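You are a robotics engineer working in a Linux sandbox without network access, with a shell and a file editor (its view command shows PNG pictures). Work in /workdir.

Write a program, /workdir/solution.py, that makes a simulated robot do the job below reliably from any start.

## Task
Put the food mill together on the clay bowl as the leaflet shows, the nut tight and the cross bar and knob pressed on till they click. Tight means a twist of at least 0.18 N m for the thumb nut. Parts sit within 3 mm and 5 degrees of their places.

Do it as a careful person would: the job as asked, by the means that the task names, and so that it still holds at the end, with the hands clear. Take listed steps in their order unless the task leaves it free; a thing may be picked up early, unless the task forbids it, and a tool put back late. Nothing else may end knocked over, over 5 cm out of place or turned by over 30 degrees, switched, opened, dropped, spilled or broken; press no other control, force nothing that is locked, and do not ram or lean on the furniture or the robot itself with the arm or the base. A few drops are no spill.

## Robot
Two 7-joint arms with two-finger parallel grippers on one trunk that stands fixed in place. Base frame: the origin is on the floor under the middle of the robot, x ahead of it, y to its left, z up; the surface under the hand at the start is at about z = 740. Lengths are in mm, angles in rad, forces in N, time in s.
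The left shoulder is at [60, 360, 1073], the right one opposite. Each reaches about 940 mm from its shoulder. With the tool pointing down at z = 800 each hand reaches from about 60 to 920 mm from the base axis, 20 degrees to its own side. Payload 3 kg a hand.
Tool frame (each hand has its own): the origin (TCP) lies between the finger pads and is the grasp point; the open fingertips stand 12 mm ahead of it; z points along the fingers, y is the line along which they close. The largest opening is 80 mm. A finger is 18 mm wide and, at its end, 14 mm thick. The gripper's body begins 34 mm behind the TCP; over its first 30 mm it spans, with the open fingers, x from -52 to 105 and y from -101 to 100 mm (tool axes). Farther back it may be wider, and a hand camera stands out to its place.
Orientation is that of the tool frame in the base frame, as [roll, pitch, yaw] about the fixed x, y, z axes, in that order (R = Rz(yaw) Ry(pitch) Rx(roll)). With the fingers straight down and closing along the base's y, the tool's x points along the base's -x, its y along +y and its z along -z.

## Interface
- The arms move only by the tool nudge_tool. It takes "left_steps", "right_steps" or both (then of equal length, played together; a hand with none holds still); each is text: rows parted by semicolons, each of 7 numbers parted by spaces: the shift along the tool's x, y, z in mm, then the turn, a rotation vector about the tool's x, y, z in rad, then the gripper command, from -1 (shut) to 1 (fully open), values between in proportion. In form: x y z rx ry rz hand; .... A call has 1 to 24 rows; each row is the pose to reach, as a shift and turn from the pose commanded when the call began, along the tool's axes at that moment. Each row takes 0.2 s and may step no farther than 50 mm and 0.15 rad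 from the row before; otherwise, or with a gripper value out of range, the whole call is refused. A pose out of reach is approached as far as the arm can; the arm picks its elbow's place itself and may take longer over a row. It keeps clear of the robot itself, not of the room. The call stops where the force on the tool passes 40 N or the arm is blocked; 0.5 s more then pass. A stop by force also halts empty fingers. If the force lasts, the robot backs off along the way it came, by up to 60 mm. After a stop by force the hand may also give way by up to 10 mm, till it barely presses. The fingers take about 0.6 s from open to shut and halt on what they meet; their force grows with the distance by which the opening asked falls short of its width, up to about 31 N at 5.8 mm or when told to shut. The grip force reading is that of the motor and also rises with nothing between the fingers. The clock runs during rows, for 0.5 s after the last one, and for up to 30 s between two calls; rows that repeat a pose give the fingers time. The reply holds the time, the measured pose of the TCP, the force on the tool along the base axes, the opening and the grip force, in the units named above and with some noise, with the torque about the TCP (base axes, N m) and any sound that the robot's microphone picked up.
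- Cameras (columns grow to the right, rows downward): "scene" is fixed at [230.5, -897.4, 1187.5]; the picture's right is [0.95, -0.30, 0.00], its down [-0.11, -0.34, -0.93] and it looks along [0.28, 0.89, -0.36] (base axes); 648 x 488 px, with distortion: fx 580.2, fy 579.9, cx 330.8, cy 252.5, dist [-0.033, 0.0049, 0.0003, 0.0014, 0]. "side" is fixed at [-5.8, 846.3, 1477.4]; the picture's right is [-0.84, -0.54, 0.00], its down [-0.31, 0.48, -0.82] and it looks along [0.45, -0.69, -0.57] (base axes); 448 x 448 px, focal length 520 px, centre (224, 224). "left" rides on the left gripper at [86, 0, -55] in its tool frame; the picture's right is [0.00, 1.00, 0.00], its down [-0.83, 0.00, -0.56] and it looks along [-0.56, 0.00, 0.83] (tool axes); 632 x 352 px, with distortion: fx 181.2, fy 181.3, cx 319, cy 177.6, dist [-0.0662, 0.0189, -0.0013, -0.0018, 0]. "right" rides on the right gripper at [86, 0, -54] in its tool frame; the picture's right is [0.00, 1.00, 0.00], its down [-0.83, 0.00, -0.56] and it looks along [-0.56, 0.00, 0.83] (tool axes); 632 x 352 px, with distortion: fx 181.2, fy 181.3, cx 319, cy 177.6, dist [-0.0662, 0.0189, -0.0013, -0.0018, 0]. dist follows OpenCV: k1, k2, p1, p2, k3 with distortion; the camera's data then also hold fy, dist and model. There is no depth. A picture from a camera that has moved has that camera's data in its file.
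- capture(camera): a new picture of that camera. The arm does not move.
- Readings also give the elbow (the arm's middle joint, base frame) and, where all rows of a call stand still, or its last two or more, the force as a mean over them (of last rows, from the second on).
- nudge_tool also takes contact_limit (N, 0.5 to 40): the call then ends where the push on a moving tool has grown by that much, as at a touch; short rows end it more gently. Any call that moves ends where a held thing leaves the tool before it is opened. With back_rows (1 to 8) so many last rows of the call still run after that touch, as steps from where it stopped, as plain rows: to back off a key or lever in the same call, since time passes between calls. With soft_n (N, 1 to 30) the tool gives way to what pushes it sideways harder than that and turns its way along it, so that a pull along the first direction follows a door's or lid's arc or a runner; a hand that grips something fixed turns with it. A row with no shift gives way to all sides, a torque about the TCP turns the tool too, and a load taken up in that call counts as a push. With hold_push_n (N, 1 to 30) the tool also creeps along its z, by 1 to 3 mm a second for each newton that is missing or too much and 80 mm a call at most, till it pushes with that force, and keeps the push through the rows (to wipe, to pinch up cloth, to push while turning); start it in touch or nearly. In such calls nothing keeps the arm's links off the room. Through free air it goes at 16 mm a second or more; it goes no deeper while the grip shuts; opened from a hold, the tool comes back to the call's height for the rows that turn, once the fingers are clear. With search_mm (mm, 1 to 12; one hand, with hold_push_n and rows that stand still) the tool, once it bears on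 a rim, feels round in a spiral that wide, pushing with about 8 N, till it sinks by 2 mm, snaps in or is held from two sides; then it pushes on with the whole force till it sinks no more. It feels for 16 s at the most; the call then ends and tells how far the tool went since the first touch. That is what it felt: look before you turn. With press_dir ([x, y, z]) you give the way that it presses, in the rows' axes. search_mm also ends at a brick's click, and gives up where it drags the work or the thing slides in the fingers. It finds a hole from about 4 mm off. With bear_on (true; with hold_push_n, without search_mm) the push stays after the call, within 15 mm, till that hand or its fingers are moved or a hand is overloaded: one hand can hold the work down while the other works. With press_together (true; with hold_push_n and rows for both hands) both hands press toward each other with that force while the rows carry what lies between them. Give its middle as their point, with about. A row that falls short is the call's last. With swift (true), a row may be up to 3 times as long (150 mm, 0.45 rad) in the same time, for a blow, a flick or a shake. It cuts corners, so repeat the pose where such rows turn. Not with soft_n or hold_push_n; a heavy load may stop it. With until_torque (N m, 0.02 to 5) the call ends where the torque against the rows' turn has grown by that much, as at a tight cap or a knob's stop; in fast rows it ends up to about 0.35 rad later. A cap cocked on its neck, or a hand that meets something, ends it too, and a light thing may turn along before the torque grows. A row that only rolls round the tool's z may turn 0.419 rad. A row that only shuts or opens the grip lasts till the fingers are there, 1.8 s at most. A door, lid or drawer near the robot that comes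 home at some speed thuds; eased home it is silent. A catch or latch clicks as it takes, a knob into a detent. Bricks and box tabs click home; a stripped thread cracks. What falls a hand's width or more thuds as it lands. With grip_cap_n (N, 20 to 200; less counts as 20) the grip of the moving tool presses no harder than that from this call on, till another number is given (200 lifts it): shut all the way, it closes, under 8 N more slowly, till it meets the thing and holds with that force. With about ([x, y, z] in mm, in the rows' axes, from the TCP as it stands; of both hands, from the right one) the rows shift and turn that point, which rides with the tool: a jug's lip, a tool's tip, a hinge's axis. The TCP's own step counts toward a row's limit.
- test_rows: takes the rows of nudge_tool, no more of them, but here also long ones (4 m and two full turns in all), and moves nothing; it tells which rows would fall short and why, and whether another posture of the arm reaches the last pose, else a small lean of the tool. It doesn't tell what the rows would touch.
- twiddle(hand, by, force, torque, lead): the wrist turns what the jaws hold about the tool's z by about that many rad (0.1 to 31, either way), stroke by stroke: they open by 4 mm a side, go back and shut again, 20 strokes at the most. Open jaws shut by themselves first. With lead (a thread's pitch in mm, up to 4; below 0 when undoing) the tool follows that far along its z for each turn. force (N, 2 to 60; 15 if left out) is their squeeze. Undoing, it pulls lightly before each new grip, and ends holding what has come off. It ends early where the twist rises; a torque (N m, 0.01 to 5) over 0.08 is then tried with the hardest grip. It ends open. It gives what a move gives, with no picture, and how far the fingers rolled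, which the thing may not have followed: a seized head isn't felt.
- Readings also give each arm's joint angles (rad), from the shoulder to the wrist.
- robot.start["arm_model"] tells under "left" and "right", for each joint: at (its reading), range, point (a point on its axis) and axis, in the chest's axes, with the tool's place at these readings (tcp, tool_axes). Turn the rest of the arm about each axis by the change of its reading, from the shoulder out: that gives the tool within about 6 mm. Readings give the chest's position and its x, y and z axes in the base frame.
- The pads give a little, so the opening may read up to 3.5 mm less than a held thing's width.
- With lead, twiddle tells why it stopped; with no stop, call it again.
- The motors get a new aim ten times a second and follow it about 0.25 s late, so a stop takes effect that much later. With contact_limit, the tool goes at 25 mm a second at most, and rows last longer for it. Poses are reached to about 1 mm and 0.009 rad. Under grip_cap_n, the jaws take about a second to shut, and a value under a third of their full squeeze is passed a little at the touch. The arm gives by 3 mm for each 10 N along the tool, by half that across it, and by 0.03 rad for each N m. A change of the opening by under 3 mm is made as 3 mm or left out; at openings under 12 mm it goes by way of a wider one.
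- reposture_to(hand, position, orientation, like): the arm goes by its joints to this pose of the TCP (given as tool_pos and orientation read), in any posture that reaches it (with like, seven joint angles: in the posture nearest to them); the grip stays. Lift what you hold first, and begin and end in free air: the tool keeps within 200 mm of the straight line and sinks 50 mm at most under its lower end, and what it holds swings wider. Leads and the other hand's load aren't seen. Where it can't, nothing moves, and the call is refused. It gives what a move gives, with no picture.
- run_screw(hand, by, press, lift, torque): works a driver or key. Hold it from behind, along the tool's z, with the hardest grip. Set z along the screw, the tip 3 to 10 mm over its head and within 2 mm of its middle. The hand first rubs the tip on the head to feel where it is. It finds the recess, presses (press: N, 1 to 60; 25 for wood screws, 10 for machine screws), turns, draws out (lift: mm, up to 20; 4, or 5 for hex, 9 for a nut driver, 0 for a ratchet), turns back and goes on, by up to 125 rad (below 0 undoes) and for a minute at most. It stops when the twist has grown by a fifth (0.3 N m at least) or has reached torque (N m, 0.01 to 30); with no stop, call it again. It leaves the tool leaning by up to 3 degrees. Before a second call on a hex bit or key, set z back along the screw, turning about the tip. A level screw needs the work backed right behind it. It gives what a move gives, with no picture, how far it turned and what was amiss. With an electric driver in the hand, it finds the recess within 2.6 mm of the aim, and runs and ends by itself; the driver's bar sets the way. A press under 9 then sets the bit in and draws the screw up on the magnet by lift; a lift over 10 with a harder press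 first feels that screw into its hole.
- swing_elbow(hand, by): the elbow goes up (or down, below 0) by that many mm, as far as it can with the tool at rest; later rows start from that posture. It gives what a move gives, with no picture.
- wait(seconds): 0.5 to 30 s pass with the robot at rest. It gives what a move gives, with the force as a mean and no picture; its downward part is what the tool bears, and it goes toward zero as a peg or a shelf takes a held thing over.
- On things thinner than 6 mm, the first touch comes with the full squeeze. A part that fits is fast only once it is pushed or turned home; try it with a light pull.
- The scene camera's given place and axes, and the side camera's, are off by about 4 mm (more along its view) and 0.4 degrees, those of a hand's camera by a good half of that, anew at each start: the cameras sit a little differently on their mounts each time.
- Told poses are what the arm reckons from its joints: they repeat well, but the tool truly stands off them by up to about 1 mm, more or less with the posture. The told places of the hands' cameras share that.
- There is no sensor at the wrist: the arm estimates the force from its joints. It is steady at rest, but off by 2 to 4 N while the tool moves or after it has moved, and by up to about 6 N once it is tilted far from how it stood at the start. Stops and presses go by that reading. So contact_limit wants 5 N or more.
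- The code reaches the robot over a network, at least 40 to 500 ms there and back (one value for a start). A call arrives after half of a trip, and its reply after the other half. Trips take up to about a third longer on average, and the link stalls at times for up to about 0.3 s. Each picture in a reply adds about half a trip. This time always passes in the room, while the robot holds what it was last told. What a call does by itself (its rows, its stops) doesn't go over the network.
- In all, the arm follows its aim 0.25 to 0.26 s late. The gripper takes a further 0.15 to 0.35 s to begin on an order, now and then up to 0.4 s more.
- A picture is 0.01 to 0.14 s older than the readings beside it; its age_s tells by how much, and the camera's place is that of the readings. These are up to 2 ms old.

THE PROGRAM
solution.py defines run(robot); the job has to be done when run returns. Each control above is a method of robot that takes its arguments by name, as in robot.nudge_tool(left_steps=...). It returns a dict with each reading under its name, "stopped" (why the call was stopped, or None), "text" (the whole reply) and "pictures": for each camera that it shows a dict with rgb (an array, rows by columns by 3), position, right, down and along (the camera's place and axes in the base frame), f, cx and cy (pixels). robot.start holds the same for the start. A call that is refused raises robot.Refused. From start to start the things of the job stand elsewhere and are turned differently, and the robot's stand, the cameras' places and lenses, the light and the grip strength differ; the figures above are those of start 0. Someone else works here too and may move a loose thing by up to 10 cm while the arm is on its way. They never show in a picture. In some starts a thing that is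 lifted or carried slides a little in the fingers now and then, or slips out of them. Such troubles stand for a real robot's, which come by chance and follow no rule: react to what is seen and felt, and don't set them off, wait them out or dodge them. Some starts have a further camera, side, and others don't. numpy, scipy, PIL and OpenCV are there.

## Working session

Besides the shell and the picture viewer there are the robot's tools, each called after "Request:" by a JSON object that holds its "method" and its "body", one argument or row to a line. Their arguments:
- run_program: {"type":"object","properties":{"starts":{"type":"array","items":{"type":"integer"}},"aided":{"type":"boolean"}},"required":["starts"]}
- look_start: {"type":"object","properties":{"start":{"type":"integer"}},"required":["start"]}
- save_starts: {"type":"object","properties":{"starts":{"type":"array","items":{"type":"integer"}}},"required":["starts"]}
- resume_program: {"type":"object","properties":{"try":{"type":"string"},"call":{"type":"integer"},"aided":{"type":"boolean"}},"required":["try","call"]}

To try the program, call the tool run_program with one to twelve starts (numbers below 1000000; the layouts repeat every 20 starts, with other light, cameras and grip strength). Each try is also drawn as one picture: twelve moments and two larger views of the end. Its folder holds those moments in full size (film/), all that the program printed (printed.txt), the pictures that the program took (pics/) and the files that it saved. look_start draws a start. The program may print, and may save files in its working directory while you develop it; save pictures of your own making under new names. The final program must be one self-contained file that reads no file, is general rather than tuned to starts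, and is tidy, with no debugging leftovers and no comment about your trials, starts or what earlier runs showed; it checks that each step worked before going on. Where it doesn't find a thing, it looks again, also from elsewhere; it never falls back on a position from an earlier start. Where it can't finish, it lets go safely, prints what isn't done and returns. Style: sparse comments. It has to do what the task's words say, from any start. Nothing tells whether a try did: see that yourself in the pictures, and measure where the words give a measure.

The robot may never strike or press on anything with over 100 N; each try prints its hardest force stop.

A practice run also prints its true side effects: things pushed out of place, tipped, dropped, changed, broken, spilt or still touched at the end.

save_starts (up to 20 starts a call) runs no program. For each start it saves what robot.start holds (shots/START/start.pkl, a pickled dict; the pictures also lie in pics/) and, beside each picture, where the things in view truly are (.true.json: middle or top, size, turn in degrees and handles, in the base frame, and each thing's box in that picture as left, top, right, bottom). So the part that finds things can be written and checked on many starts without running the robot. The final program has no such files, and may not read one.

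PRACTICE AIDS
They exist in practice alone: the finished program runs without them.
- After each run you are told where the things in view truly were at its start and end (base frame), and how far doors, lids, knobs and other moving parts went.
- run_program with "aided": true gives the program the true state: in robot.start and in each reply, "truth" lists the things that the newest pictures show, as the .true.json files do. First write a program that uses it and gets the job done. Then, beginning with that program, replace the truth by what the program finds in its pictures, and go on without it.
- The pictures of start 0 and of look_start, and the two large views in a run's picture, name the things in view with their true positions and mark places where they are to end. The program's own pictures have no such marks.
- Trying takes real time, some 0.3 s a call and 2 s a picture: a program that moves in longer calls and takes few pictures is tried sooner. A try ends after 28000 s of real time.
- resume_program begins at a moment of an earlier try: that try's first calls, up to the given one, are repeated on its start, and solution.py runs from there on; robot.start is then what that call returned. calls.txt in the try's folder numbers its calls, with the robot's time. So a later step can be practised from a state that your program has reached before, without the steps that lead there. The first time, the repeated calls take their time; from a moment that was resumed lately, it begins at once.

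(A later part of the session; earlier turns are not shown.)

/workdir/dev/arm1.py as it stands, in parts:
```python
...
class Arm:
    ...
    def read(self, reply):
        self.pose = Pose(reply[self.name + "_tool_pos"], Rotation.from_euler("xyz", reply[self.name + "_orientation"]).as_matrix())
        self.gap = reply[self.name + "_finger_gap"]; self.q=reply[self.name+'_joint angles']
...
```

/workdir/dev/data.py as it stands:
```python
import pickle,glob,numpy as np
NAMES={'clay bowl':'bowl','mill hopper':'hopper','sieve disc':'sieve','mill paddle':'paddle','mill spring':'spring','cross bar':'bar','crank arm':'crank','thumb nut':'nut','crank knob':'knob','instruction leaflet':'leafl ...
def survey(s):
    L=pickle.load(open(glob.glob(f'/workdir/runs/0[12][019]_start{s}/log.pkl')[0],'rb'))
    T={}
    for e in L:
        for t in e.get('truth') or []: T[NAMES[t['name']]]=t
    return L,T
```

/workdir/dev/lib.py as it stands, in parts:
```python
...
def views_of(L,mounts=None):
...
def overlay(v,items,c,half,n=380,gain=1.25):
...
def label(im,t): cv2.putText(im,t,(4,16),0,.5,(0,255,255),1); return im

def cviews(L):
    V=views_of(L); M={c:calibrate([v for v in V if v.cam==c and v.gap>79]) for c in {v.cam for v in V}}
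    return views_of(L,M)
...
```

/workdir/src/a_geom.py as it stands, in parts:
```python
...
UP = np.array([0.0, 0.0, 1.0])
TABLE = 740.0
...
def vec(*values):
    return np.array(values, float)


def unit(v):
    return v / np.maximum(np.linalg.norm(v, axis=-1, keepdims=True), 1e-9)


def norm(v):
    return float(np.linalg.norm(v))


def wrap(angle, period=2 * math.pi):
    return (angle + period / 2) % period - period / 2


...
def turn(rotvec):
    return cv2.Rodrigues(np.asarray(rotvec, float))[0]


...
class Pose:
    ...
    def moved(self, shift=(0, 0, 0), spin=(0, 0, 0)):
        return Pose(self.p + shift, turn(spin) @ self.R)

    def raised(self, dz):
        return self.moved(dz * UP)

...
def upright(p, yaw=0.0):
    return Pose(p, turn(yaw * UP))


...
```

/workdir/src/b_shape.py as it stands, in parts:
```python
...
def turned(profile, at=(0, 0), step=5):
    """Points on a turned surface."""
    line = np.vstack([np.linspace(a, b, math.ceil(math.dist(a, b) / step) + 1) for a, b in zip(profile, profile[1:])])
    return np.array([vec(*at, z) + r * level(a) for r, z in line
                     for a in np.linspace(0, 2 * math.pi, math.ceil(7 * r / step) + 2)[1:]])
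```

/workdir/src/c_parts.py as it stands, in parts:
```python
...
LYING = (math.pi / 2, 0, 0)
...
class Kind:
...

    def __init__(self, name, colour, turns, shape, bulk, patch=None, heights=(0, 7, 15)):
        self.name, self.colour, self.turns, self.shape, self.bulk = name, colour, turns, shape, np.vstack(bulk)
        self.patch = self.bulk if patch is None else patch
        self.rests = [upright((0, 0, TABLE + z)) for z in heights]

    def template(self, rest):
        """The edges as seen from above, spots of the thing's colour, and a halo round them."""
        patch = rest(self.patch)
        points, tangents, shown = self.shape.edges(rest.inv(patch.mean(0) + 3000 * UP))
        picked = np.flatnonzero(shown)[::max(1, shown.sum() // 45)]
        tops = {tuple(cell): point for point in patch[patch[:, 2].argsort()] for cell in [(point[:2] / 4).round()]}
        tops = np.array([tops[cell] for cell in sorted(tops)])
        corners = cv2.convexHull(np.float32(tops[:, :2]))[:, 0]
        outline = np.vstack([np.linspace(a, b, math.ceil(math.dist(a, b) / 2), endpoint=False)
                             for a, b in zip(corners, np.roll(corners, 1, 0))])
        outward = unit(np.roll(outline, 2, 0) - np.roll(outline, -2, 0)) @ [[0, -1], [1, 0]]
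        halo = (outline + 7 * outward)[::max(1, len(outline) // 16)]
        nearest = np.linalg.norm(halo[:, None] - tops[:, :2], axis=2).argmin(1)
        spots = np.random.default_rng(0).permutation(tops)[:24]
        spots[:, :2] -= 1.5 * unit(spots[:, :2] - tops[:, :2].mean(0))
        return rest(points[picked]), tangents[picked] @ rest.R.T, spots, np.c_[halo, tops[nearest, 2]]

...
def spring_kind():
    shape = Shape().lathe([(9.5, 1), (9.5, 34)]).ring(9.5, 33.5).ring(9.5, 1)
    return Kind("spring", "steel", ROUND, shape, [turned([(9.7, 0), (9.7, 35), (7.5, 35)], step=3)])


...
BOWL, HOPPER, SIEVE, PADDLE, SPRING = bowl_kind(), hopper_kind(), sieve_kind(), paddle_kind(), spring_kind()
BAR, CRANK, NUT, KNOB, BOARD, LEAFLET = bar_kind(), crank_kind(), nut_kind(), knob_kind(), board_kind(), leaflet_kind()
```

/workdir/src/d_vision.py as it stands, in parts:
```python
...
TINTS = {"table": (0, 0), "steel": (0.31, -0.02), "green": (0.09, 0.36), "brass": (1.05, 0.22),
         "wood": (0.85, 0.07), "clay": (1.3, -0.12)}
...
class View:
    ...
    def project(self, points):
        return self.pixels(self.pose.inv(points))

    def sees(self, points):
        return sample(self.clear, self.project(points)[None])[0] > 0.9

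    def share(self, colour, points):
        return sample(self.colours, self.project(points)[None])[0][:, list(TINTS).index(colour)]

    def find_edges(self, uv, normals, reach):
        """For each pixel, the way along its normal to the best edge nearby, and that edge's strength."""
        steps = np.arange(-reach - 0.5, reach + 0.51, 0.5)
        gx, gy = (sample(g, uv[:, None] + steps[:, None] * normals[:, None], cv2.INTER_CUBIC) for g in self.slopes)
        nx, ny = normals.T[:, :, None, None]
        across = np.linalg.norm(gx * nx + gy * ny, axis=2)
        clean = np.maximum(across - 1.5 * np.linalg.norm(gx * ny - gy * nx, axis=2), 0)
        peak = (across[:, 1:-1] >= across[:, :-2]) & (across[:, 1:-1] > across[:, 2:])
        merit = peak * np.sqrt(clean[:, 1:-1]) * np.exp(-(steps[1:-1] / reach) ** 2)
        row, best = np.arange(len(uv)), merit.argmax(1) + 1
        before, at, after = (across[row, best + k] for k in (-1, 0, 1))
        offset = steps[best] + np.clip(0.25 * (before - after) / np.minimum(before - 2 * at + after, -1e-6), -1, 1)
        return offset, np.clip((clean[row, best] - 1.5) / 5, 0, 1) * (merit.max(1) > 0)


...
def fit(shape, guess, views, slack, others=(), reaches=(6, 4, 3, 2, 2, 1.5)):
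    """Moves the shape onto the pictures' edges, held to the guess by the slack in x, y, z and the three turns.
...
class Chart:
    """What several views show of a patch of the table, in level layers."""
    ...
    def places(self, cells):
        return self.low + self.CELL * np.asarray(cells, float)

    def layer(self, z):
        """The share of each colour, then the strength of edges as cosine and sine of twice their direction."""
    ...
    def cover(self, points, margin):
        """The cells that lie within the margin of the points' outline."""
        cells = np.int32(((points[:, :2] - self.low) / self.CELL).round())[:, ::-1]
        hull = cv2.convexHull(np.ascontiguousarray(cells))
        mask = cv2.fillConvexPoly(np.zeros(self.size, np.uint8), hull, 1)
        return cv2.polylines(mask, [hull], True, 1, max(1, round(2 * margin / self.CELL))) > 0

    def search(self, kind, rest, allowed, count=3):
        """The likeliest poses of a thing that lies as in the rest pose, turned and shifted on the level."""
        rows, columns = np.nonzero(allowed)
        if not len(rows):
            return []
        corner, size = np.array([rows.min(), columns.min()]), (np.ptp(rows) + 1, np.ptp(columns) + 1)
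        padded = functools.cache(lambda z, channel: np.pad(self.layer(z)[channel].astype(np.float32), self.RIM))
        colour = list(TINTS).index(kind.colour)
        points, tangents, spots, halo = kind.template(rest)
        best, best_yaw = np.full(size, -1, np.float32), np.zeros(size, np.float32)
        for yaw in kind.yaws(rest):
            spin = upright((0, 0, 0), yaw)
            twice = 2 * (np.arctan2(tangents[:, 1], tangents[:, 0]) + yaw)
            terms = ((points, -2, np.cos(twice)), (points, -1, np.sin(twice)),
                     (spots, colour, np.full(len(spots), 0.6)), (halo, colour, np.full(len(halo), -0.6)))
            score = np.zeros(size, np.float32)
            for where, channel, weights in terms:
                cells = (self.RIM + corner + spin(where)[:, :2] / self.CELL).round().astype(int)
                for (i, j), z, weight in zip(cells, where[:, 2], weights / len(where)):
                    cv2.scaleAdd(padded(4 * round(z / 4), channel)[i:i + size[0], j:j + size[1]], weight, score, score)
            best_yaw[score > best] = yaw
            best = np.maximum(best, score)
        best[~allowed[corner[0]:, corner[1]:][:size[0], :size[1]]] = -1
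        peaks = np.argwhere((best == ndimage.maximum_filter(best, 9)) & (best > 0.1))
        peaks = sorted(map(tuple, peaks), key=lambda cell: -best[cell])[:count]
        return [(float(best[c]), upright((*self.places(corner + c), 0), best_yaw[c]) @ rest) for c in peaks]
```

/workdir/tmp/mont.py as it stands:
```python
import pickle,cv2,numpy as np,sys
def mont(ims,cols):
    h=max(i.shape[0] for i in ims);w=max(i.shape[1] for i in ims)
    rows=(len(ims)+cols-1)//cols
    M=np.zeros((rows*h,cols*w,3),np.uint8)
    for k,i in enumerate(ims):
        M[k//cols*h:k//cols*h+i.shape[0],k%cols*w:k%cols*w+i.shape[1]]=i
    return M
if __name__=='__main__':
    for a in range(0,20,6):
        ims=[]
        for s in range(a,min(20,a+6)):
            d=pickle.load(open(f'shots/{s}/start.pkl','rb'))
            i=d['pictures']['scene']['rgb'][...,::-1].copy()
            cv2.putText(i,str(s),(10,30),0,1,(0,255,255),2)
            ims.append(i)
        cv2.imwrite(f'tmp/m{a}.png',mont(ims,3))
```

View /workdir/tmp/a.png

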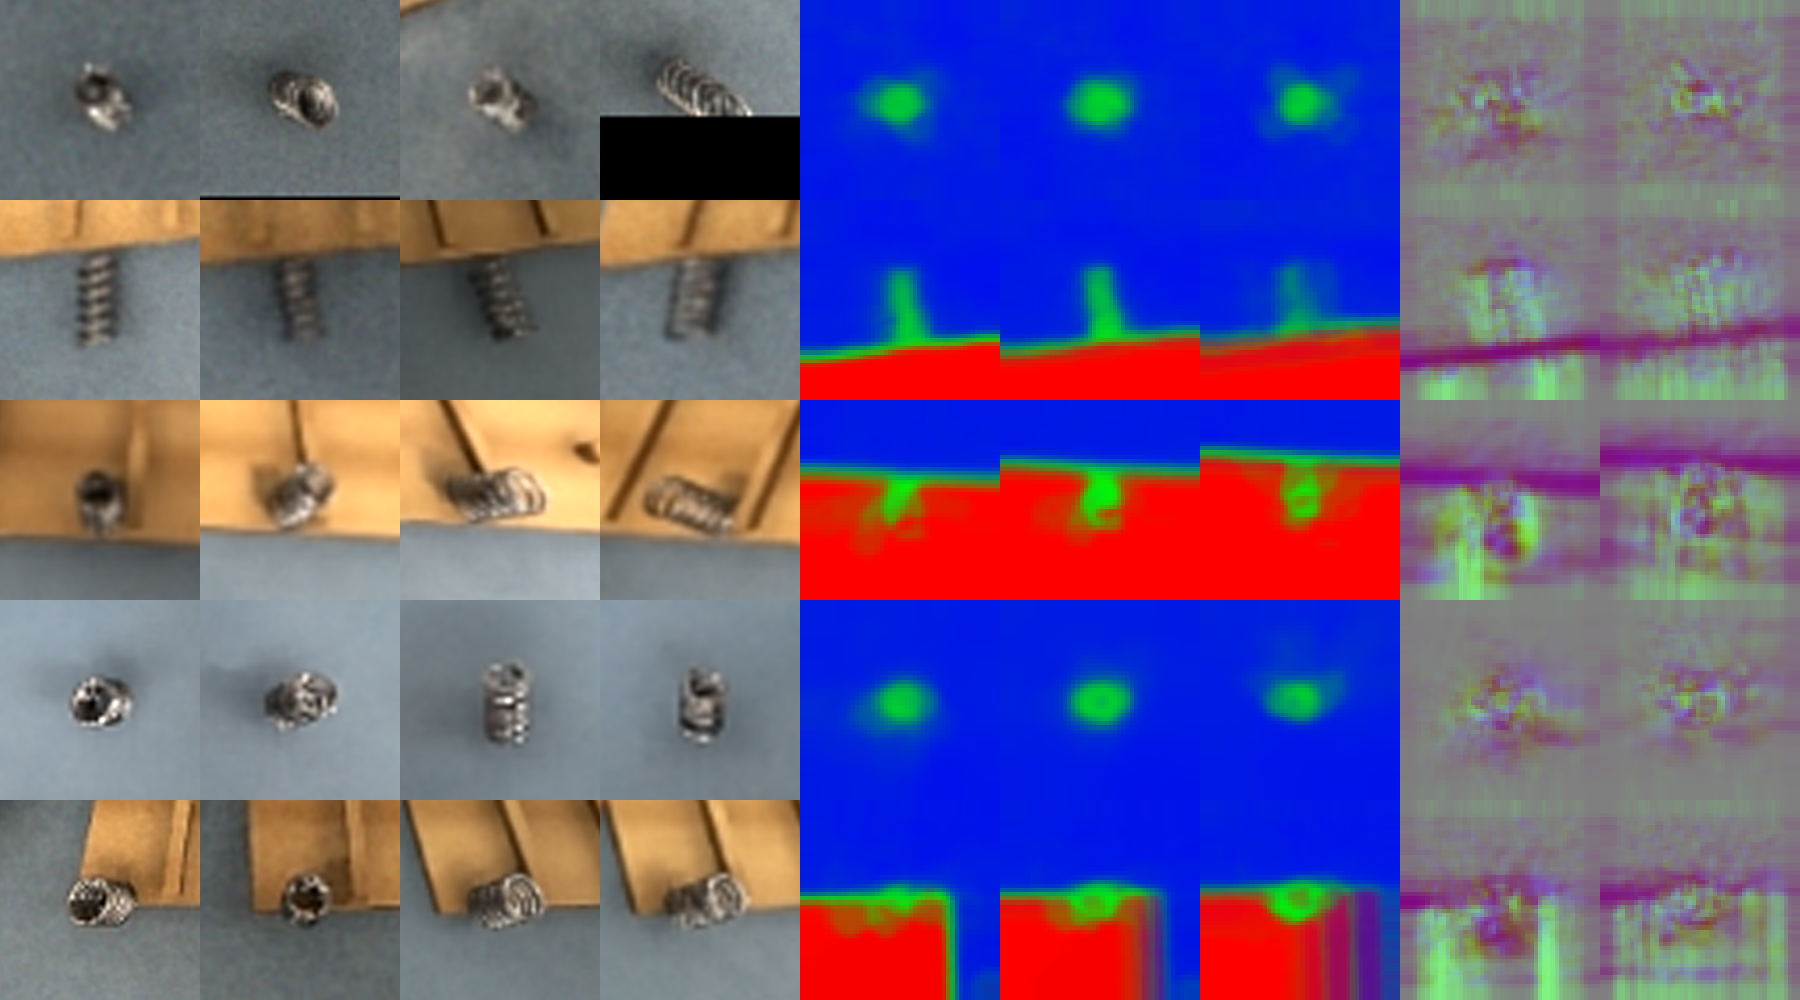

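```bash
cd /workdir && python3 - <<'E'
s=open('/workdir/src/c_parts.py').read()
s=s.replace('''patch=None, heights=(0, 7, 15)):''','''patch=None, heights=(0, 7, 15), others=()):''')
s=s.replace('''        self.rests = [upright((0, 0, TABLE + z)) for z in heights]
''','''        self.rests = [upright((0, 0, TABLE + z)) for z in heights]
        for spin in others:
            fallen = Pose(R=turn(spin))
            self.rests += [fallen.raised(TABLE + z - fallen(self.bulk)[:, 2].min()) for z in heights[:2]]
''')
s=s.replace('''[turned([(9.7, 0), (9.7, 35), (7.5, 35)], step=3)])''','''[turned([(9.7, 0), (9.7, 35), (7.5, 35)], step=3)], others=[LYING])''')
s=s.replace('''    def template(self, rest):''','''    @functools.cache
    def template(self, rest):''')
s=s.replace('''        spots = np.random.default_rng(0).permutation(tops)[:24]
        spots[:, :2] -= 1.5 * unit(spots[:, :2] - tops[:, :2].mean(0))
''','''        spots = np.vstack([np.random.default_rng(0).permutation(some)[:14] for some in (tops, patch)])
        spots -= 2 * unit(spots - patch.mean(0))
''')
open('/workdir/src/c_parts.py','w').write(s)
s=open('/workdir/src/d_vision.py').read()
s+='''

    def table_top(self):
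        labels, count = ndimage.label(self.layer(TABLE)[0] > 0.7)
        largest = labels == 1 + np.argmax(np.bincount(labels.ravel(), minlength=2)[1:])
        return self.cover(self.places(np.argwhere(largest)), 1) if count else largest


def judge(kind, guess, views, slack, others=(), reaches=(6, 4, 3, 2, 2, 1.5)):
    """Fits the thing, and rates the result by its edges and by its colour against that of its surroundings."""
    pose, support = fit(kind.shape, guess, views, slack, others, reaches)
    rest = min(kind.rests, key=lambda r: norm(r.R[2] - pose.R[2]))
    shares = []
    for points in kind.template(rest)[2:]:
        points = (pose @ rest.inv)(points)
        shares.append(np.r_[0, *(view.share(kind.colour, points)[view.sees(points)] for view in views)].mean())
    return support + 0.5 * (shares[0] - shares[1]), pose


def nearest_views(views, point, count=5):
    return sorted((v for v in views if v.sees(point[None])[0]), key=lambda v: norm(v.pose.p - point))[:count] or views


def find(kind, chart, allowed):
    """The best rated pose of the thing in the allowed cells of the chart."""
    guesses = [guess for rest in kind.rests for guess in chart.search(kind, rest, allowed)]
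    best = 0.0, None
    for score, guess in sorted(guesses, key=lambda guess: -guess[0])[:6]:
        rating, pose = judge(kind, guess, nearest_views(chart.views, guess.p), (5, 5, 3, *kind.lean, 0.1))
        best = max(best, (rating + score / 2, pose), key=lambda found: found[0])
    return best
'''.replace('\n\n\n    def table_top','\n\n    def table_top')[1:]
open('/workdir/src/d_vision.py','w').write(s)
s=open('/workdir/src/c_parts.py').read()
s=s.replace('''        self.patch = self.bulk if''','''        self.lean = (0.1, 0.1) if name == "crank" else (0.01, 0.01)
        self.patch = self.bulk if''')
open('/workdir/src/c_parts.py','w').write(s)
E
cat > tmp/det.py <<'E'
exec(open('dev/lib.py').read())
K=[BOWL,HOPPER,BOARD,LEAFLET,BAR,SIEVE,PADDLE,CRANK,KNOB,NUT,SPRING]
def centre(k,pose): return pose((k.bulk.min(0)+k.bulk.max(0))/2)
for s in map(int,sys.argv[1:]):
    L,T=survey(s); t0=time.process_time(); V=cviews(L); ch=Chart(V,(200,-650),(1150,750))
    free=ch.table_top(); out=''
    for k in K:
        sc,q=find(k,ch,free)
        away=~ch.cover(centre(k,q)[None]+[[0,0,0],[1,0,0],[0,1,0]],60)
        if k is not BOARD: free2=free&~ch.cover(q(k.bulk),6 if k is not LEAFLET else 10)
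        s2=find(k,ch,free2&away)[0] if k in (SPRING,NUT,KNOB,CRANK,PADDLE,SIEVE) else 0
        if k is not BOARD: free=free2
        e=centre(k,q)-T[k.name]['centre']; dy=np.degrees(wrap(q.yaw-np.radians(T[k.name]['yaw']),2*np.pi/k.turns))
        out+=f" {k.name[:3]} {sc:.2f}"+(f"/{s2:.2f}" if s2 else '')+f" {norm(e[:2]):.0f},{e[2]:.0f}"+(f",{dy:.0f}" if k.turns<24 else '')+(f" t{np.degrees(q.tilt):.0f}" if q.tilt>.05 else '')+'|'
    print(s,'%.0fs'%(time.process_time()-t0),out,flush=True)
E
(python3 tmp/det.py 20 21 22 23 24 25 26 27 28 29 > tmp/o1.txt 2>&1 & python3 tmp/det.py 30 31 32 33 34 35 36 37 38 39 > tmp/o2.txt 2>&1; wait); cat tmp/o1.txt tmp/o2.txt
```

```text
20 33s  bow 1.03 1,1| hop 1.52 2,1,0| boa 1.57 2,5,0| lea 1.46 1,5,1| bar 1.69 2,-1,0| sie 0.95/0.42 2,1| pad 0.81/0.50 1,2,0| cra 1.50/0.92 2,-1,1 t4| kno 0.82/0.41 1,0| nut 0.90/0.34 1,0| spr 0.64/0.61 5,-3 t90|
21 34s  bow 1.06 3,-0| hop 1.35 1,1,-0| boa 1.43 2,2,-180| lea 1.39 1,3,-0| bar 1.69 2,-1,0| sie 1.00/0.41 1,1| pad 0.86/0.37 1,-1,-0| cra 1.41/0.79 2,-1,-0| kno 0.81/0.35 1,0| nut 0.79/0.38 1,0| spr 0.54/0.56 103,-12 t90|
22 33s  bow 1.00 2,-2| hop 1.39 2,1,0| boa 1.46 2,2,-179| lea 1.47 2,2,1| bar 1.54 2,0,0| sie 0.89/0.47 2,1| pad 0.88/0.45 2,1,1| cra 1.29/0.88 2,-2,-0 t5| kno 0.79/0.34 1,2| nut 0.77/0.36 1,-1| spr 0.54/0.49 208,-6 t90|
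23 34s  bow 1.02 1,0| hop 1.21 0,1,0| boa 1.45 1,3,180| lea 1.38 2,4,1| bar 1.65 0,-1,-0| sie 0.87/0.47 1,1| pad 0.73/0.40 0,0,0| cra 1.48/0.88 1,-0,-0| kno 0.72/0.28 1,0| nut 0.62/0.34 1,1| spr 0.57/0.56 355,-3 t90|
24 34s  bow 0.95 1,0| hop 1.33 1,1,-0| boa 1.42 2,3,-180| lea 1.41 1,4,-0| bar 1.66 0,-1,0| sie 0.83/0.40 0,2| pad 0.75/0.35 1,-1,-0| cra 1.31/0.70 1,1,-0| kno 0.75/0.26 2,0| nut 0.72/0.38 1,1| spr 0.79/0.61 5,-1 t90|
25 34s  bow 0.95 2,-1| hop 1.27 3,-1,-1| boa 1.51 1,3,0| lea 1.43 1,2,0| bar 1.68 0,-2,0| sie 0.80/0.42 2,1| pad 0.78/0.48 0,-1,1| cra 1.51/0.96 1,0,-0| kno 0.72/0.28 0,0| nut 0.78/0.38 1,0| spr 0.72/0.78 184,-2 t90|
26 33s  bow 0.84 2,-1| hop 1.41 3,-0,0| boa 1.38 2,1,180| lea 1.33 2,0,-0| bar 1.58 1,-2,-0| sie 0.59/0.42 2,4| pad 0.55/0.36 1,-2,2| cra 1.26/0.78 2,-1,0| kno 0.85/0.34 2,-3| nut 0.82/0.37 1,-2| spr 0.63/0.57 368,1 t90|
27 34s  bow 0.94 2,-1| hop 1.40 1,-0,0| boa 1.34 3,3,-180| lea 1.30 1,-1,-0| bar 1.57 3,-1,0| sie 0.93/0.46 2,1| pad 0.79/0.40 2,-2,1| cra 1.35/0.70 3,0,0 t8| kno 0.72/0.25 1,-1| nut 0.65/0.39 3,-2| spr 0.61/0.57 97,-13 t90|
28 34s  bow 1.01 1,-0| hop 1.39 1,2,-1| boa 1.43 1,2,-180| lea 1.49 1,3,0| bar 1.73 1,-2,0| sie 0.86/0.45 1,1| pad 0.92/0.37 0,-1,-0| cra 1.27/0.68 1,-1,0 t4| kno 0.89/0.30 1,0| nut 0.89/0.39 1,-0| spr 0.61/0.51 13,-12 t90|
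29 34s  bow 1.05 1,-0| hop 1.47 2,1,-0| boa 1.56 2,3,0| lea 1.47 1,4,0| bar 1.68 1,-1,0| sie 0.82/0.41 1,2| pad 0.79/0.41 2,-0,-0| cra 1.46/0.91 2,-0,0 t8| kno 0.77/0.35 1,-1| nut 0.83/0.48 1,0| spr 0.70/0.66 4,-7 t90|
30 34s  bow 1.11 2,-1| hop 1.39 1,2,-0| boa 1.41 2,1,180| lea 1.36 2,4,0| bar 1.55 2,-2,-0| sie 0.83/0.47 2,-2| pad 0.78/0.38 2,-1,0| cra 1.41/0.75 3,-4,0| kno 0.77/0.39 1,1| nut 0.70/0.37 3,0| spr 0.56/0.53 286,-10 t90|
31 34s  bow 1.01 0,-1| hop 1.51 1,1,0| boa 1.45 1,1,180| lea 1.51 0,3,-0| bar 1.72 1,-1,-0| sie 0.84/0.45 0,-1| pad 0.85/0.50 1,-2,-0| cra 1.50/0.88 0,-2,-0 t3| kno 0.84/0.38 0,-0| nut 0.85/0.34 1,-1| spr 0.64/0.65 378,-6 t90|
32 33s  bow 1.02 2,-2| hop 1.22 2,0,-0| boa 1.36 1,-1,180| lea 1.47 1,3,1| bar 1.55 1,-2,-0| sie 0.70/0.39 2,-4| pad 0.70/0.41 1,-2,1| cra 1.30/0.79 2,-2,0 t3| kno 0.77/0.34 1,-1| nut 0.89/0.32 1,-0| spr 0.73/0.46 388,-5 t90|
33 34s  bow 0.89 2,1| hop 1.25 1,1,-0| boa 1.36 3,3,0| lea 1.32 2,3,-0| bar 1.45 3,-0,0| sie 0.71/0.36 2,-0| pad 0.66/0.46 2,1,0| cra 1.36/0.87 6,-6,-0 t4| kno 0.73/0.32 2,1| nut 0.57/0.31 4,-0| spr 0.94/0.78 343,-2 t90|
34 33s  bow 1.02 2,-1| hop 1.39 2,1,0| boa 1.45 3,3,-0| lea 1.40 2,3,0| bar 1.66 3,-1,-0| sie 0.86/0.46 1,1| pad 0.85/0.46 2,-1,0| cra 1.45/0.74 2,-1,-0 t10| kno 0.88/0.31 2,1| nut 0.78/0.39 3,0| spr 0.76/0.60 5,-7 t90|
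35 34s  bow 0.96 1,-0| hop 1.45 1,0,1| boa 1.62 1,4,-0| lea 1.51 1,4,0| bar 1.74 1,-1,-0| sie 0.84/0.43 1,2| pad 0.79/0.38 0,2,1| cra 1.38/0.86 0,-1,-1 t11| kno 0.83/0.26 1,2| nut 0.40/0.36 303,-1| spr 0.67/0.61 265,-10 t90|
36 33s  bow 1.07 1,-1| hop 1.57 1,2,-0| boa 1.58 1,3,-0| lea 1.54 2,3,0| bar 1.74 1,-1,-0| sie 0.99/0.45 1,1| pad 0.88/0.46 1,-0,1| cra 1.53/0.99 2,-1,0| kno 0.88/0.34 1,0| nut 0.86/0.45 1,0| spr 0.68/0.62 2,-7 t90|
37 34s  bow 0.98 1,0| hop 1.38 1,1,-0| boa 1.51 2,3,-0| lea 1.40 2,3,0| bar 1.61 1,-1,-0| sie 0.77/0.39 0,1| pad 0.81/0.35 1,-1,-0| cra 1.36/0.68 1,-1,-0 t3| kno 0.84/0.35 2,-1| nut 0.81/0.47 2,1| spr 0.79/0.61 8,-5 t90|
38 34s  bow 1.03 1,-1| hop 1.39 1,3,0| boa 1.41 2,2,-0| lea 1.32 2,3,1| bar 1.50 2,-1,0| sie 0.71/0.43 2,-2| pad 0.70/0.36 2,-0,0| cra 1.39/0.82 1,3,0| kno 0.68/0.38 1,-0| nut 0.68/0.44 2,1| spr 0.75/0.60 6,-6 t90|
39 34s  bow 1.02 2,0| hop 1.38 2,-1,-0| boa 1.54 2,5,0| lea 1.39 1,2,-0| bar 1.69 1,-0,-0| sie 0.91/0.48 2,1| pad 0.86/0.44 1,0,0| cra 1.43/0.95 2,1,-0 t5| kno 0.82/0.28 1,1| nut 0.76/0.34 2,0| spr 0.80/0.62 0,2|
```

```bash
cd /workdir && python3 - <<'E'
s=open('/workdir/src/d_vision.py').read()
a=s.index('    def share(self'); b=s.index('    def find_edges')
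s=s[:a]+'''    def contrast(self, colour, points):
        """The share of the colour within the points' outline, less its share just outside."""
        uv = self.project(points)
        hull = cv2.convexHull(np.int32((16 * uv.clip(-500, 1500)).round()))
        width = round(4 + 1200 / max(norm(points[0] - self.pose.p), 60))
        zones = cv2.polylines(np.zeros(self.clear.shape, np.uint8), [hull], True, 2, width, shift=4)
        zones = cv2.fillConvexPoly(zones, hull, 1, shift=4) * self.clear
        share = self.colours[..., list(TINTS).index(colour)]
        inside, outside = share[zones == 1], share[zones == 2]
        return inside.mean() - outside.mean() if min(len(inside), len(outside)) > 20 else 0.0

'''+s[b:]
a=s.index('def judge(')
s=s[:a]+'''def judge(kind, guess, views, slack, others=(), reaches=(6, 4, 3, 2, 2, 1.5)):
    """Fits the thing, and rates the result by its edges and by its colour against that of its surroundings."""
    pose, support = fit(kind.shape, guess, views, slack, others, reaches)
    contrast = np.mean([view.contrast(kind.colour, pose(kind.patch)) for view in views])
    return kind.crisp * support + (1.5 - kind.crisp) * contrast, pose


def nearest_views(views, point, count=5):
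    return sorted((v for v in views if v.sees(point[None])[0]), key=lambda v: norm(v.pose.p - point))[:count] or views


def find(kind, chart, allowed):
    """The best rated pose of the thing in the allowed cells of the chart."""
    guesses = [guess for rest in kind.rests for guess in chart.search(kind, rest, allowed, 2)]
    best = 0.0, None
    for score, guess in sorted(guesses, key=lambda guess: -guess[0])[:8]:
        views = nearest_views(chart.views, guess(kind.middle))
        for flip in (0, math.pi)[:1 + (kind is BOARD)]:
            rating, pose = judge(kind, guess.moved(spin=flip * UP), views, (5, 5, 3, kind.lean, kind.lean, 0.1))
            best = max(best, (rating, pose), key=lambda found: found[0])
    return best
'''
s=s.replace('''terms = ((points, -2, np.cos(twice)), (points, -1, np.sin(twice)),
                     (spots, colour, np.full(len(spots), 0.6)), (halo, colour, np.full(len(halo), -0.6)))''','''terms = ((points, -2, kind.crisp * np.cos(twice)), (points, -1, kind.crisp * np.sin(twice)),
                     (spots, colour, np.full(len(spots), 0.6)), (halo, colour, np.full(len(halo), -0.6)))''')
open('/workdir/src/d_vision.py','w').write(s)
s=open('/workdir/src/c_parts.py').read()
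s=s.replace('''        self.lean = (0.1, 0.1) if name == "crank" else (0.01, 0.01)
''','''        self.lean = 0.1 if name == "crank" else 0.01
        self.crisp = 0.15 if name == "spring" else 1.0
        self.middle = (self.bulk.min(0) + self.bulk.max(0)) / 2
''')
open('/workdir/src/c_parts.py','w').write(s)
E
cat > tmp/det.py <<'E'
exec(open('dev/lib.py').read())
K=[BOWL,HOPPER,BOARD,LEAFLET,BAR,SIEVE,PADDLE,KNOB,NUT,CRANK,SPRING]
def centre(k,pose): return pose((k.bulk.min(0)+k.bulk.max(0))/2)
for s in map(int,sys.argv[1:]):
    L,T=survey(s); t0=time.process_time(); V=cviews(L); ch=Chart(V,(200,-650),(1150,750))
    top=ch.table_top(); out=''; found={}
    for k in K:
        free=top.copy()
        for o,p in found.items():
            if o in (BOWL,HOPPER,LEAFLET) or o.colour==k.colour: free&=~ch.cover(p(o.bulk),6)
        sc,q=find(k,ch,free); found[k]=q
        away=~ch.cover(centre(k,q)[None]+[[0,0,0],[1,0,0],[0,1,0]],60)
        s2=find(k,ch,free&away)[0] if k in (SPRING,NUT,KNOB,CRANK,PADDLE,SIEVE) else 0
        e=centre(k,q)-T[k.name]['centre']; dy=np.degrees(wrap(q.yaw-np.radians(T[k.name]['yaw']),2*np.pi/k.turns))
        out+=f" {k.name[:3]} {sc:.2f}"+(f"/{s2:.2f}" if s2 else '')+f" {norm(e[:2]):.0f},{e[2]:.0f}"+(f",{dy:.0f}" if k.turns<24 else '')+(f" t{np.degrees(q.tilt):.0f}" if q.tilt>.05 else '')+'|'
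    print(s,'%.0fs'%(time.process_time()-t0),out,flush=True)
E
(python3 tmp/det.py 20 21 22 23 24 25 26 27 28 29 > tmp/o1.txt 2>&1 & python3 tmp/det.py 30 31 32 33 34 35 36 37 38 39 > tmp/o2.txt 2>&1; wait); cat tmp/o1.txt tmp/o2.txt
```

```text
20 34s  bow 1.05 2,2| hop 1.00 2,1,0| boa 1.03 2,5,0| lea 0.99 1,5,1| bar 1.10 2,-1,0| sie 0.94/0.45 2,1| pad 0.74/0.24 1,2,0| kno 1.00/0.27 1,0| nut 1.03/0.37 2,0| cra 1.00/0.43 2,-0,1 t3| spr 0.72/0.78 418,-9 t90|
21 35s  bow 1.05 3,-0| hop 0.84 1,1,-0| boa 1.04 2,3,0| lea 0.98 1,3,-0| bar 1.04 2,-1,0| sie 0.98/0.18 1,1| pad 0.82/0.17 1,-1,-0| kno 0.99/0.21 1,0| nut 0.95/0.37 1,0| cra 0.93/0.47 2,-1,-0| spr 0.46/0.39 3,1 t90|
22 33s  bow 1.00 2,-2| hop 0.87 2,0,0| boa 1.01 2,4,1| lea 1.04 2,2,1| bar 0.94 2,0,0| sie 0.90/0.40 2,1| pad 0.68/0.23 2,1,1| kno 0.80/0.19 1,2| nut 0.90/0.34 1,-1| cra 0.69/0.37 2,-2,-0 t4| spr 0.77/0.63 432,-10 t90|
23 34s  bow 1.05 1,0| hop 0.71 1,2,0| boa 1.05 1,4,-0| lea 1.10 2,3,0| bar 1.04 0,-1,-0| sie 1.01/0.44 1,1| pad 0.71/0.20 0,0,0| kno 0.91/0.17 1,1| nut 0.75/0.37 1,1| cra 0.98/0.53 1,-0,-0| spr 0.73/0.60 473,-10 t90|
24 35s  bow 1.00 1,0| hop 0.86 1,1,-0| boa 1.06 1,3,0| lea 1.07 1,4,-0| bar 1.07 0,-1,0| sie 0.92/0.43 0,2| pad 0.71/0.17 1,-1,-0| kno 0.93/0.14 2,0| nut 0.90/0.29 1,1| cra 0.85/0.44 1,1,-0| spr 0.75/0.54 347,-3 t90|
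25 35s  bow 0.97 2,-1| hop 0.70 3,-1,-1| boa 0.95 1,3,0| lea 1.00 1,2,0| bar 1.04 0,-2,0| sie 0.87/0.22 2,1| pad 0.70/0.23 0,-1,1| kno 0.92/0.18 0,0| nut 0.91/0.36 1,-0| cra 0.90/0.62 1,0,-0| spr 0.67/0.40 209,-2 t90|
26 34s  bow 0.82 2,-1| hop 0.90 3,-0,0| boa 0.98 1,1,-0| lea 1.05 2,1,-0| bar 0.98 1,-2,-0| sie 0.64/0.19 9,4| pad 0.60/0.25 1,-2,2| kno 1.00/0.17 2,-3| nut 0.91/0.41 1,-3| cra 0.84/0.53 2,-1,0| spr 0.46/0.54 2,-7 t90|
27 34s  bow 0.93 2,-1| hop 0.90 1,-0,0| boa 0.98 4,3,0| lea 0.94 0,0,-0| bar 1.02 3,-1,0| sie 1.02/0.43 2,1| pad 0.74/0.24 2,-2,1| kno 0.89/0.13 1,-1| nut 0.79/0.37 3,-2| cra 0.85/0.49 1,0,0 t7| spr 0.68/0.46 2,3|
28 34s  bow 0.99 1,-0| hop 0.86 1,2,-1| boa 1.01 1,3,0| lea 1.09 0,3,0| bar 1.08 1,-2,0| sie 0.92/0.46 1,1| pad 0.84/0.18 0,-1,-0| kno 1.02/0.17 1,0| nut 0.96/0.41 1,-0| cra 0.83/0.44 1,-1,0 t4| spr 0.54/0.45 277,-6 t90|
29 33s  bow 1.02 1,-0| hop 0.96 2,1,-0| boa 1.01 2,4,0| lea 1.02 2,3,0| bar 1.05 1,-1,0| sie 0.84/0.27 1,2| pad 0.76/0.21 2,-0,-0| kno 0.93/0.21 1,-1| nut 0.95/0.38 1,0| cra 0.88/0.63 2,-0,0 t8| spr 0.37/0.55 134,-10 t90|
30 35s  bow 1.08 2,-1| hop 0.87 1,2,-0| boa 1.00 3,1,-0| lea 0.95 2,4,0| bar 0.96 2,-3,-0| sie 0.85/0.47 2,2| pad 0.69/0.19 2,-1,0| kno 0.92/0.18 1,1| nut 0.78/0.36 3,-0| cra 0.94/0.63 3,-4,0| spr 0.40/0.46 7,0 t90|
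31 34s  bow 1.03 0,-1| hop 0.96 1,1,0| boa 1.01 1,2,-0| lea 1.07 0,3,-0| bar 1.09 1,-1,-0| sie 0.90/0.44 1,0| pad 0.79/0.27 1,-2,-0| kno 0.98/0.20 0,-0| nut 0.98/0.35 1,-1| cra 0.95/0.47 0,-2,-0 t3| spr 0.59/0.41 2,8|
32 34s  bow 1.02 2,-1| hop 0.76 2,0,-0| boa 0.89 2,2,-0| lea 0.98 1,1,0| bar 1.00 1,-2,-0| sie 0.77/0.45 2,-1| pad 0.67/0.22 1,-2,1| kno 0.95/0.21 1,-1| nut 1.00/0.48 1,-0| cra 0.81/0.53 2,-2,0 t3| spr 0.59/0.67 387,-8 t90|
33 34s  bow 0.90 2,1| hop 0.81 1,1,-0| boa 0.80 3,3,0| lea 0.86 2,3,-0| bar 0.90 3,-0,0| sie 0.79/0.44 2,1| pad 0.64/0.23 2,1,0| kno 0.91/0.17 2,1| nut 0.78/0.32 4,-1| cra 0.83/0.58 3,-5,-0| spr 0.76/0.67 343,-3 t90|
34 36s  bow 1.09 2,-1| hop 0.83 2,1,0| boa 0.98 3,3,-0| lea 1.09 2,3,0| bar 1.09 3,-1,-0| sie 0.99/0.46 1,1| pad 0.82/0.21 2,-1,0| kno 0.97/0.21 2,1| nut 0.93/0.39 3,0| cra 0.94/0.49 2,-1,-0 t10| spr 0.93/0.78 141,-8 t90|
35 35s  bow 0.94 1,-0| hop 0.83 1,0,1| boa 1.04 1,4,-0| lea 1.08 1,5,0| bar 1.08 1,-1,-0| sie 0.94/0.43 0,3| pad 0.74/0.26 0,2,1| kno 0.96/0.11 1,1| nut 0.47/0.40 70,-5| cra 0.92/0.43 0,-1,-1 t11| spr 0.56/0.52 3,8|
36 35s  bow 1.06 1,-1| hop 0.94 1,2,-0| boa 1.03 1,3,-0| lea 1.10 2,3,0| bar 1.09 1,-2,-0| sie 0.96/0.45 1,1| pad 0.83/0.24 1,-0,1| kno 1.00/0.19 1,0| nut 0.99/0.33 1,1| cra 1.00/0.70 2,-1,0| spr 0.71/0.54 271,-7 t90|
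37 34s  bow 0.97 1,0| hop 0.80 1,1,-0| boa 0.96 2,3,-0| lea 0.97 2,3,0| bar 1.01 1,-1,-0| sie 0.87/0.22 0,1| pad 0.78/0.18 1,-1,-0| kno 0.99/0.22 2,-1| nut 0.95/0.36 2,1| cra 0.91/0.41 1,-1,-0 t3| spr 0.73/0.40 2,-1|
38 35s  bow 1.01 1,-1| hop 0.87 1,3,0| boa 0.88 2,2,-0| lea 0.82 2,3,1| bar 0.90 1,-1,0| sie 0.84/0.50 1,1| pad 0.69/0.21 2,-0,0| kno 0.85/0.22 1,-0| nut 0.82/0.32 2,0| cra 0.90/0.48 1,3,0| spr 0.48/0.43 2,3|
39 33s  bow 1.02 2,0| hop 0.88 2,-1,-0| boa 1.01 2,4,0| lea 0.97 1,3,-0| bar 1.02 1,-0,-0| sie 0.95/0.44 2,-0| pad 0.80/0.17 1,0,0| kno 0.98/0.16 1,0| nut 0.89/0.40 2,0| cra 0.91/0.68 2,1,-0 t5| spr 0.73/0.64 206,-16 t90|
```

```bash
cd /workdir && cat > tmp/a.py <<'E'
exec(open('dev/lib.py').read())
ims=[]
K=[BOWL,HOPPER,BOARD,LEAFLET,BAR,SIEVE,PADDLE,KNOB,NUT,CRANK,SPRING]
for s in (20,33,34,38,39,35):
    L,T=survey(s); V=cviews(L); ch=Chart(V,(200,-650),(1150,750))
    l=ch.layer(748).astype(np.float32); top=ch.table_top()
    im=np.uint8(np.dstack([l[0],l[1],l[3]+l[4]+l[5]]).clip(0,1)*255); im[~top]//=2
    for n,c in (('spring',(255,255,255)),('nut',(0,255,255))):
        i,j=(vec(*T[n]['centre'][:2])-ch.low)/2; cv2.circle(im,(int(j),int(i)),16,c,1)
    ims.append(np.ascontiguousarray(im[::-1,::-1]))
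cv2.imwrite('tmp/a.png',mont(ims,3))
E
python3 tmp/a.py
```

```text
(no output)
```

View /workdir/tmp/a.png

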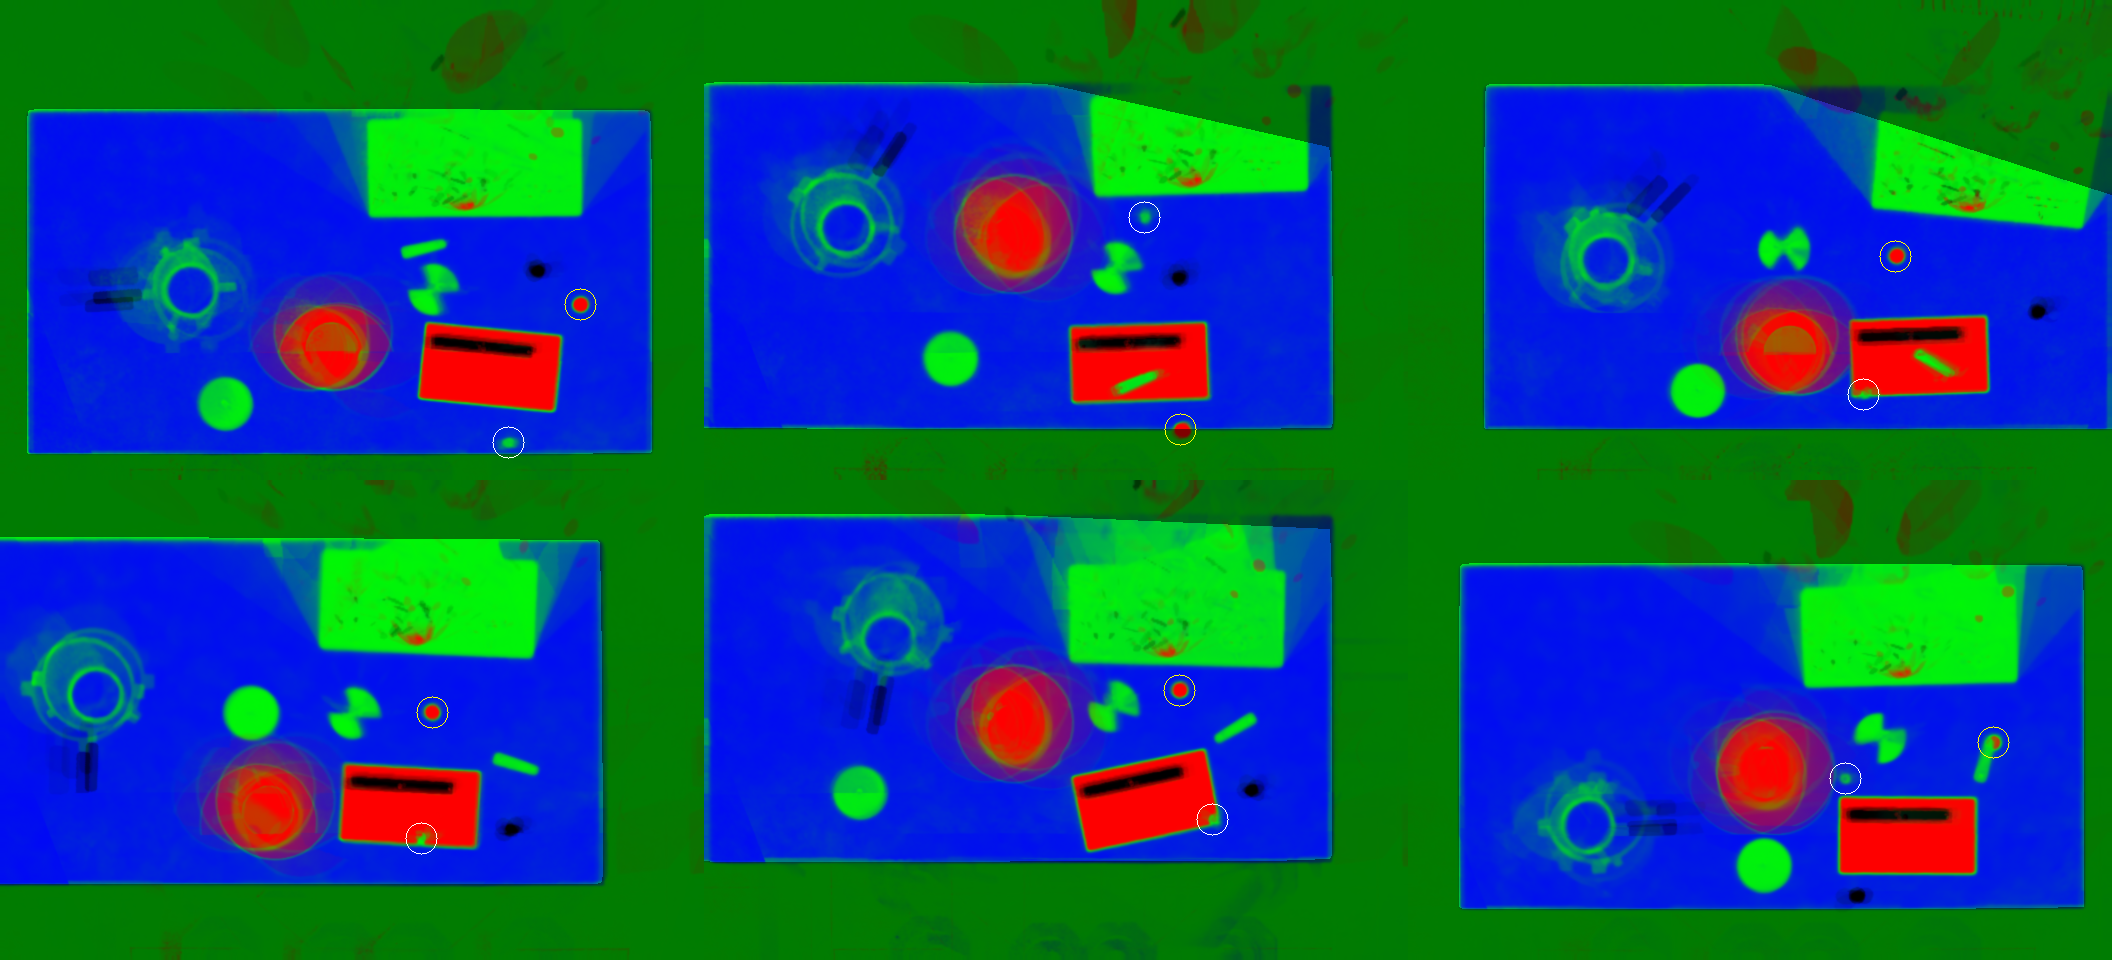

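```bash
cd /workdir && cat > tmp/a.py <<'E'
exec(open('dev/lib.py').read())
ims=[]
def tex(v):
    g=np.log(v.rgb.mean(2)+20); g=cv2.GaussianBlur(g,(0,0),.8)
    f=g-cv2.GaussianBlur(g,(0,0),1.6)
    e=cv2.cornerMinEigenVal(g,5,3)
    return e/(e+2.5e-4)
for s in (20,33,34,38,39,24):
    L,T=survey(s); V=cviews(L); c=vec(*T['spring']['centre'])
    W=nearest_views(V,c,2)
    for v in W:
        ims.append(overlay(v,[],c,90,240,1.2)); u=copy.copy(v); t=tex(v); u.rgb=200*np.dstack([t,t*v.colours[...,1],t]).astype(np.float32); ims.append(overlay(u,[],c,90,240,1.2))
L=pickle.load(open('runs/005_start11/log.pkl','rb'))+pickle.load(open('runs/006_start11/log.pkl','rb')); V=[v for v in views_of([e for e in L if 'spring' in e['tag']])]
c=vec(456,-378,757)
for v in V[:8:2]:
    ims.append(overlay(v,[],c,50,240,1.2)); u=copy.copy(v); t=tex(v); u.rgb=200*np.dstack([t,t*v.colours[...,1],t]).astype(np.float32); ims.append(overlay(u,[],c,50,240,1.2))
cv2.imwrite('tmp/a.png',mont(ims,8))
E
python3 tmp/a.py
```

```text
(no output)
```

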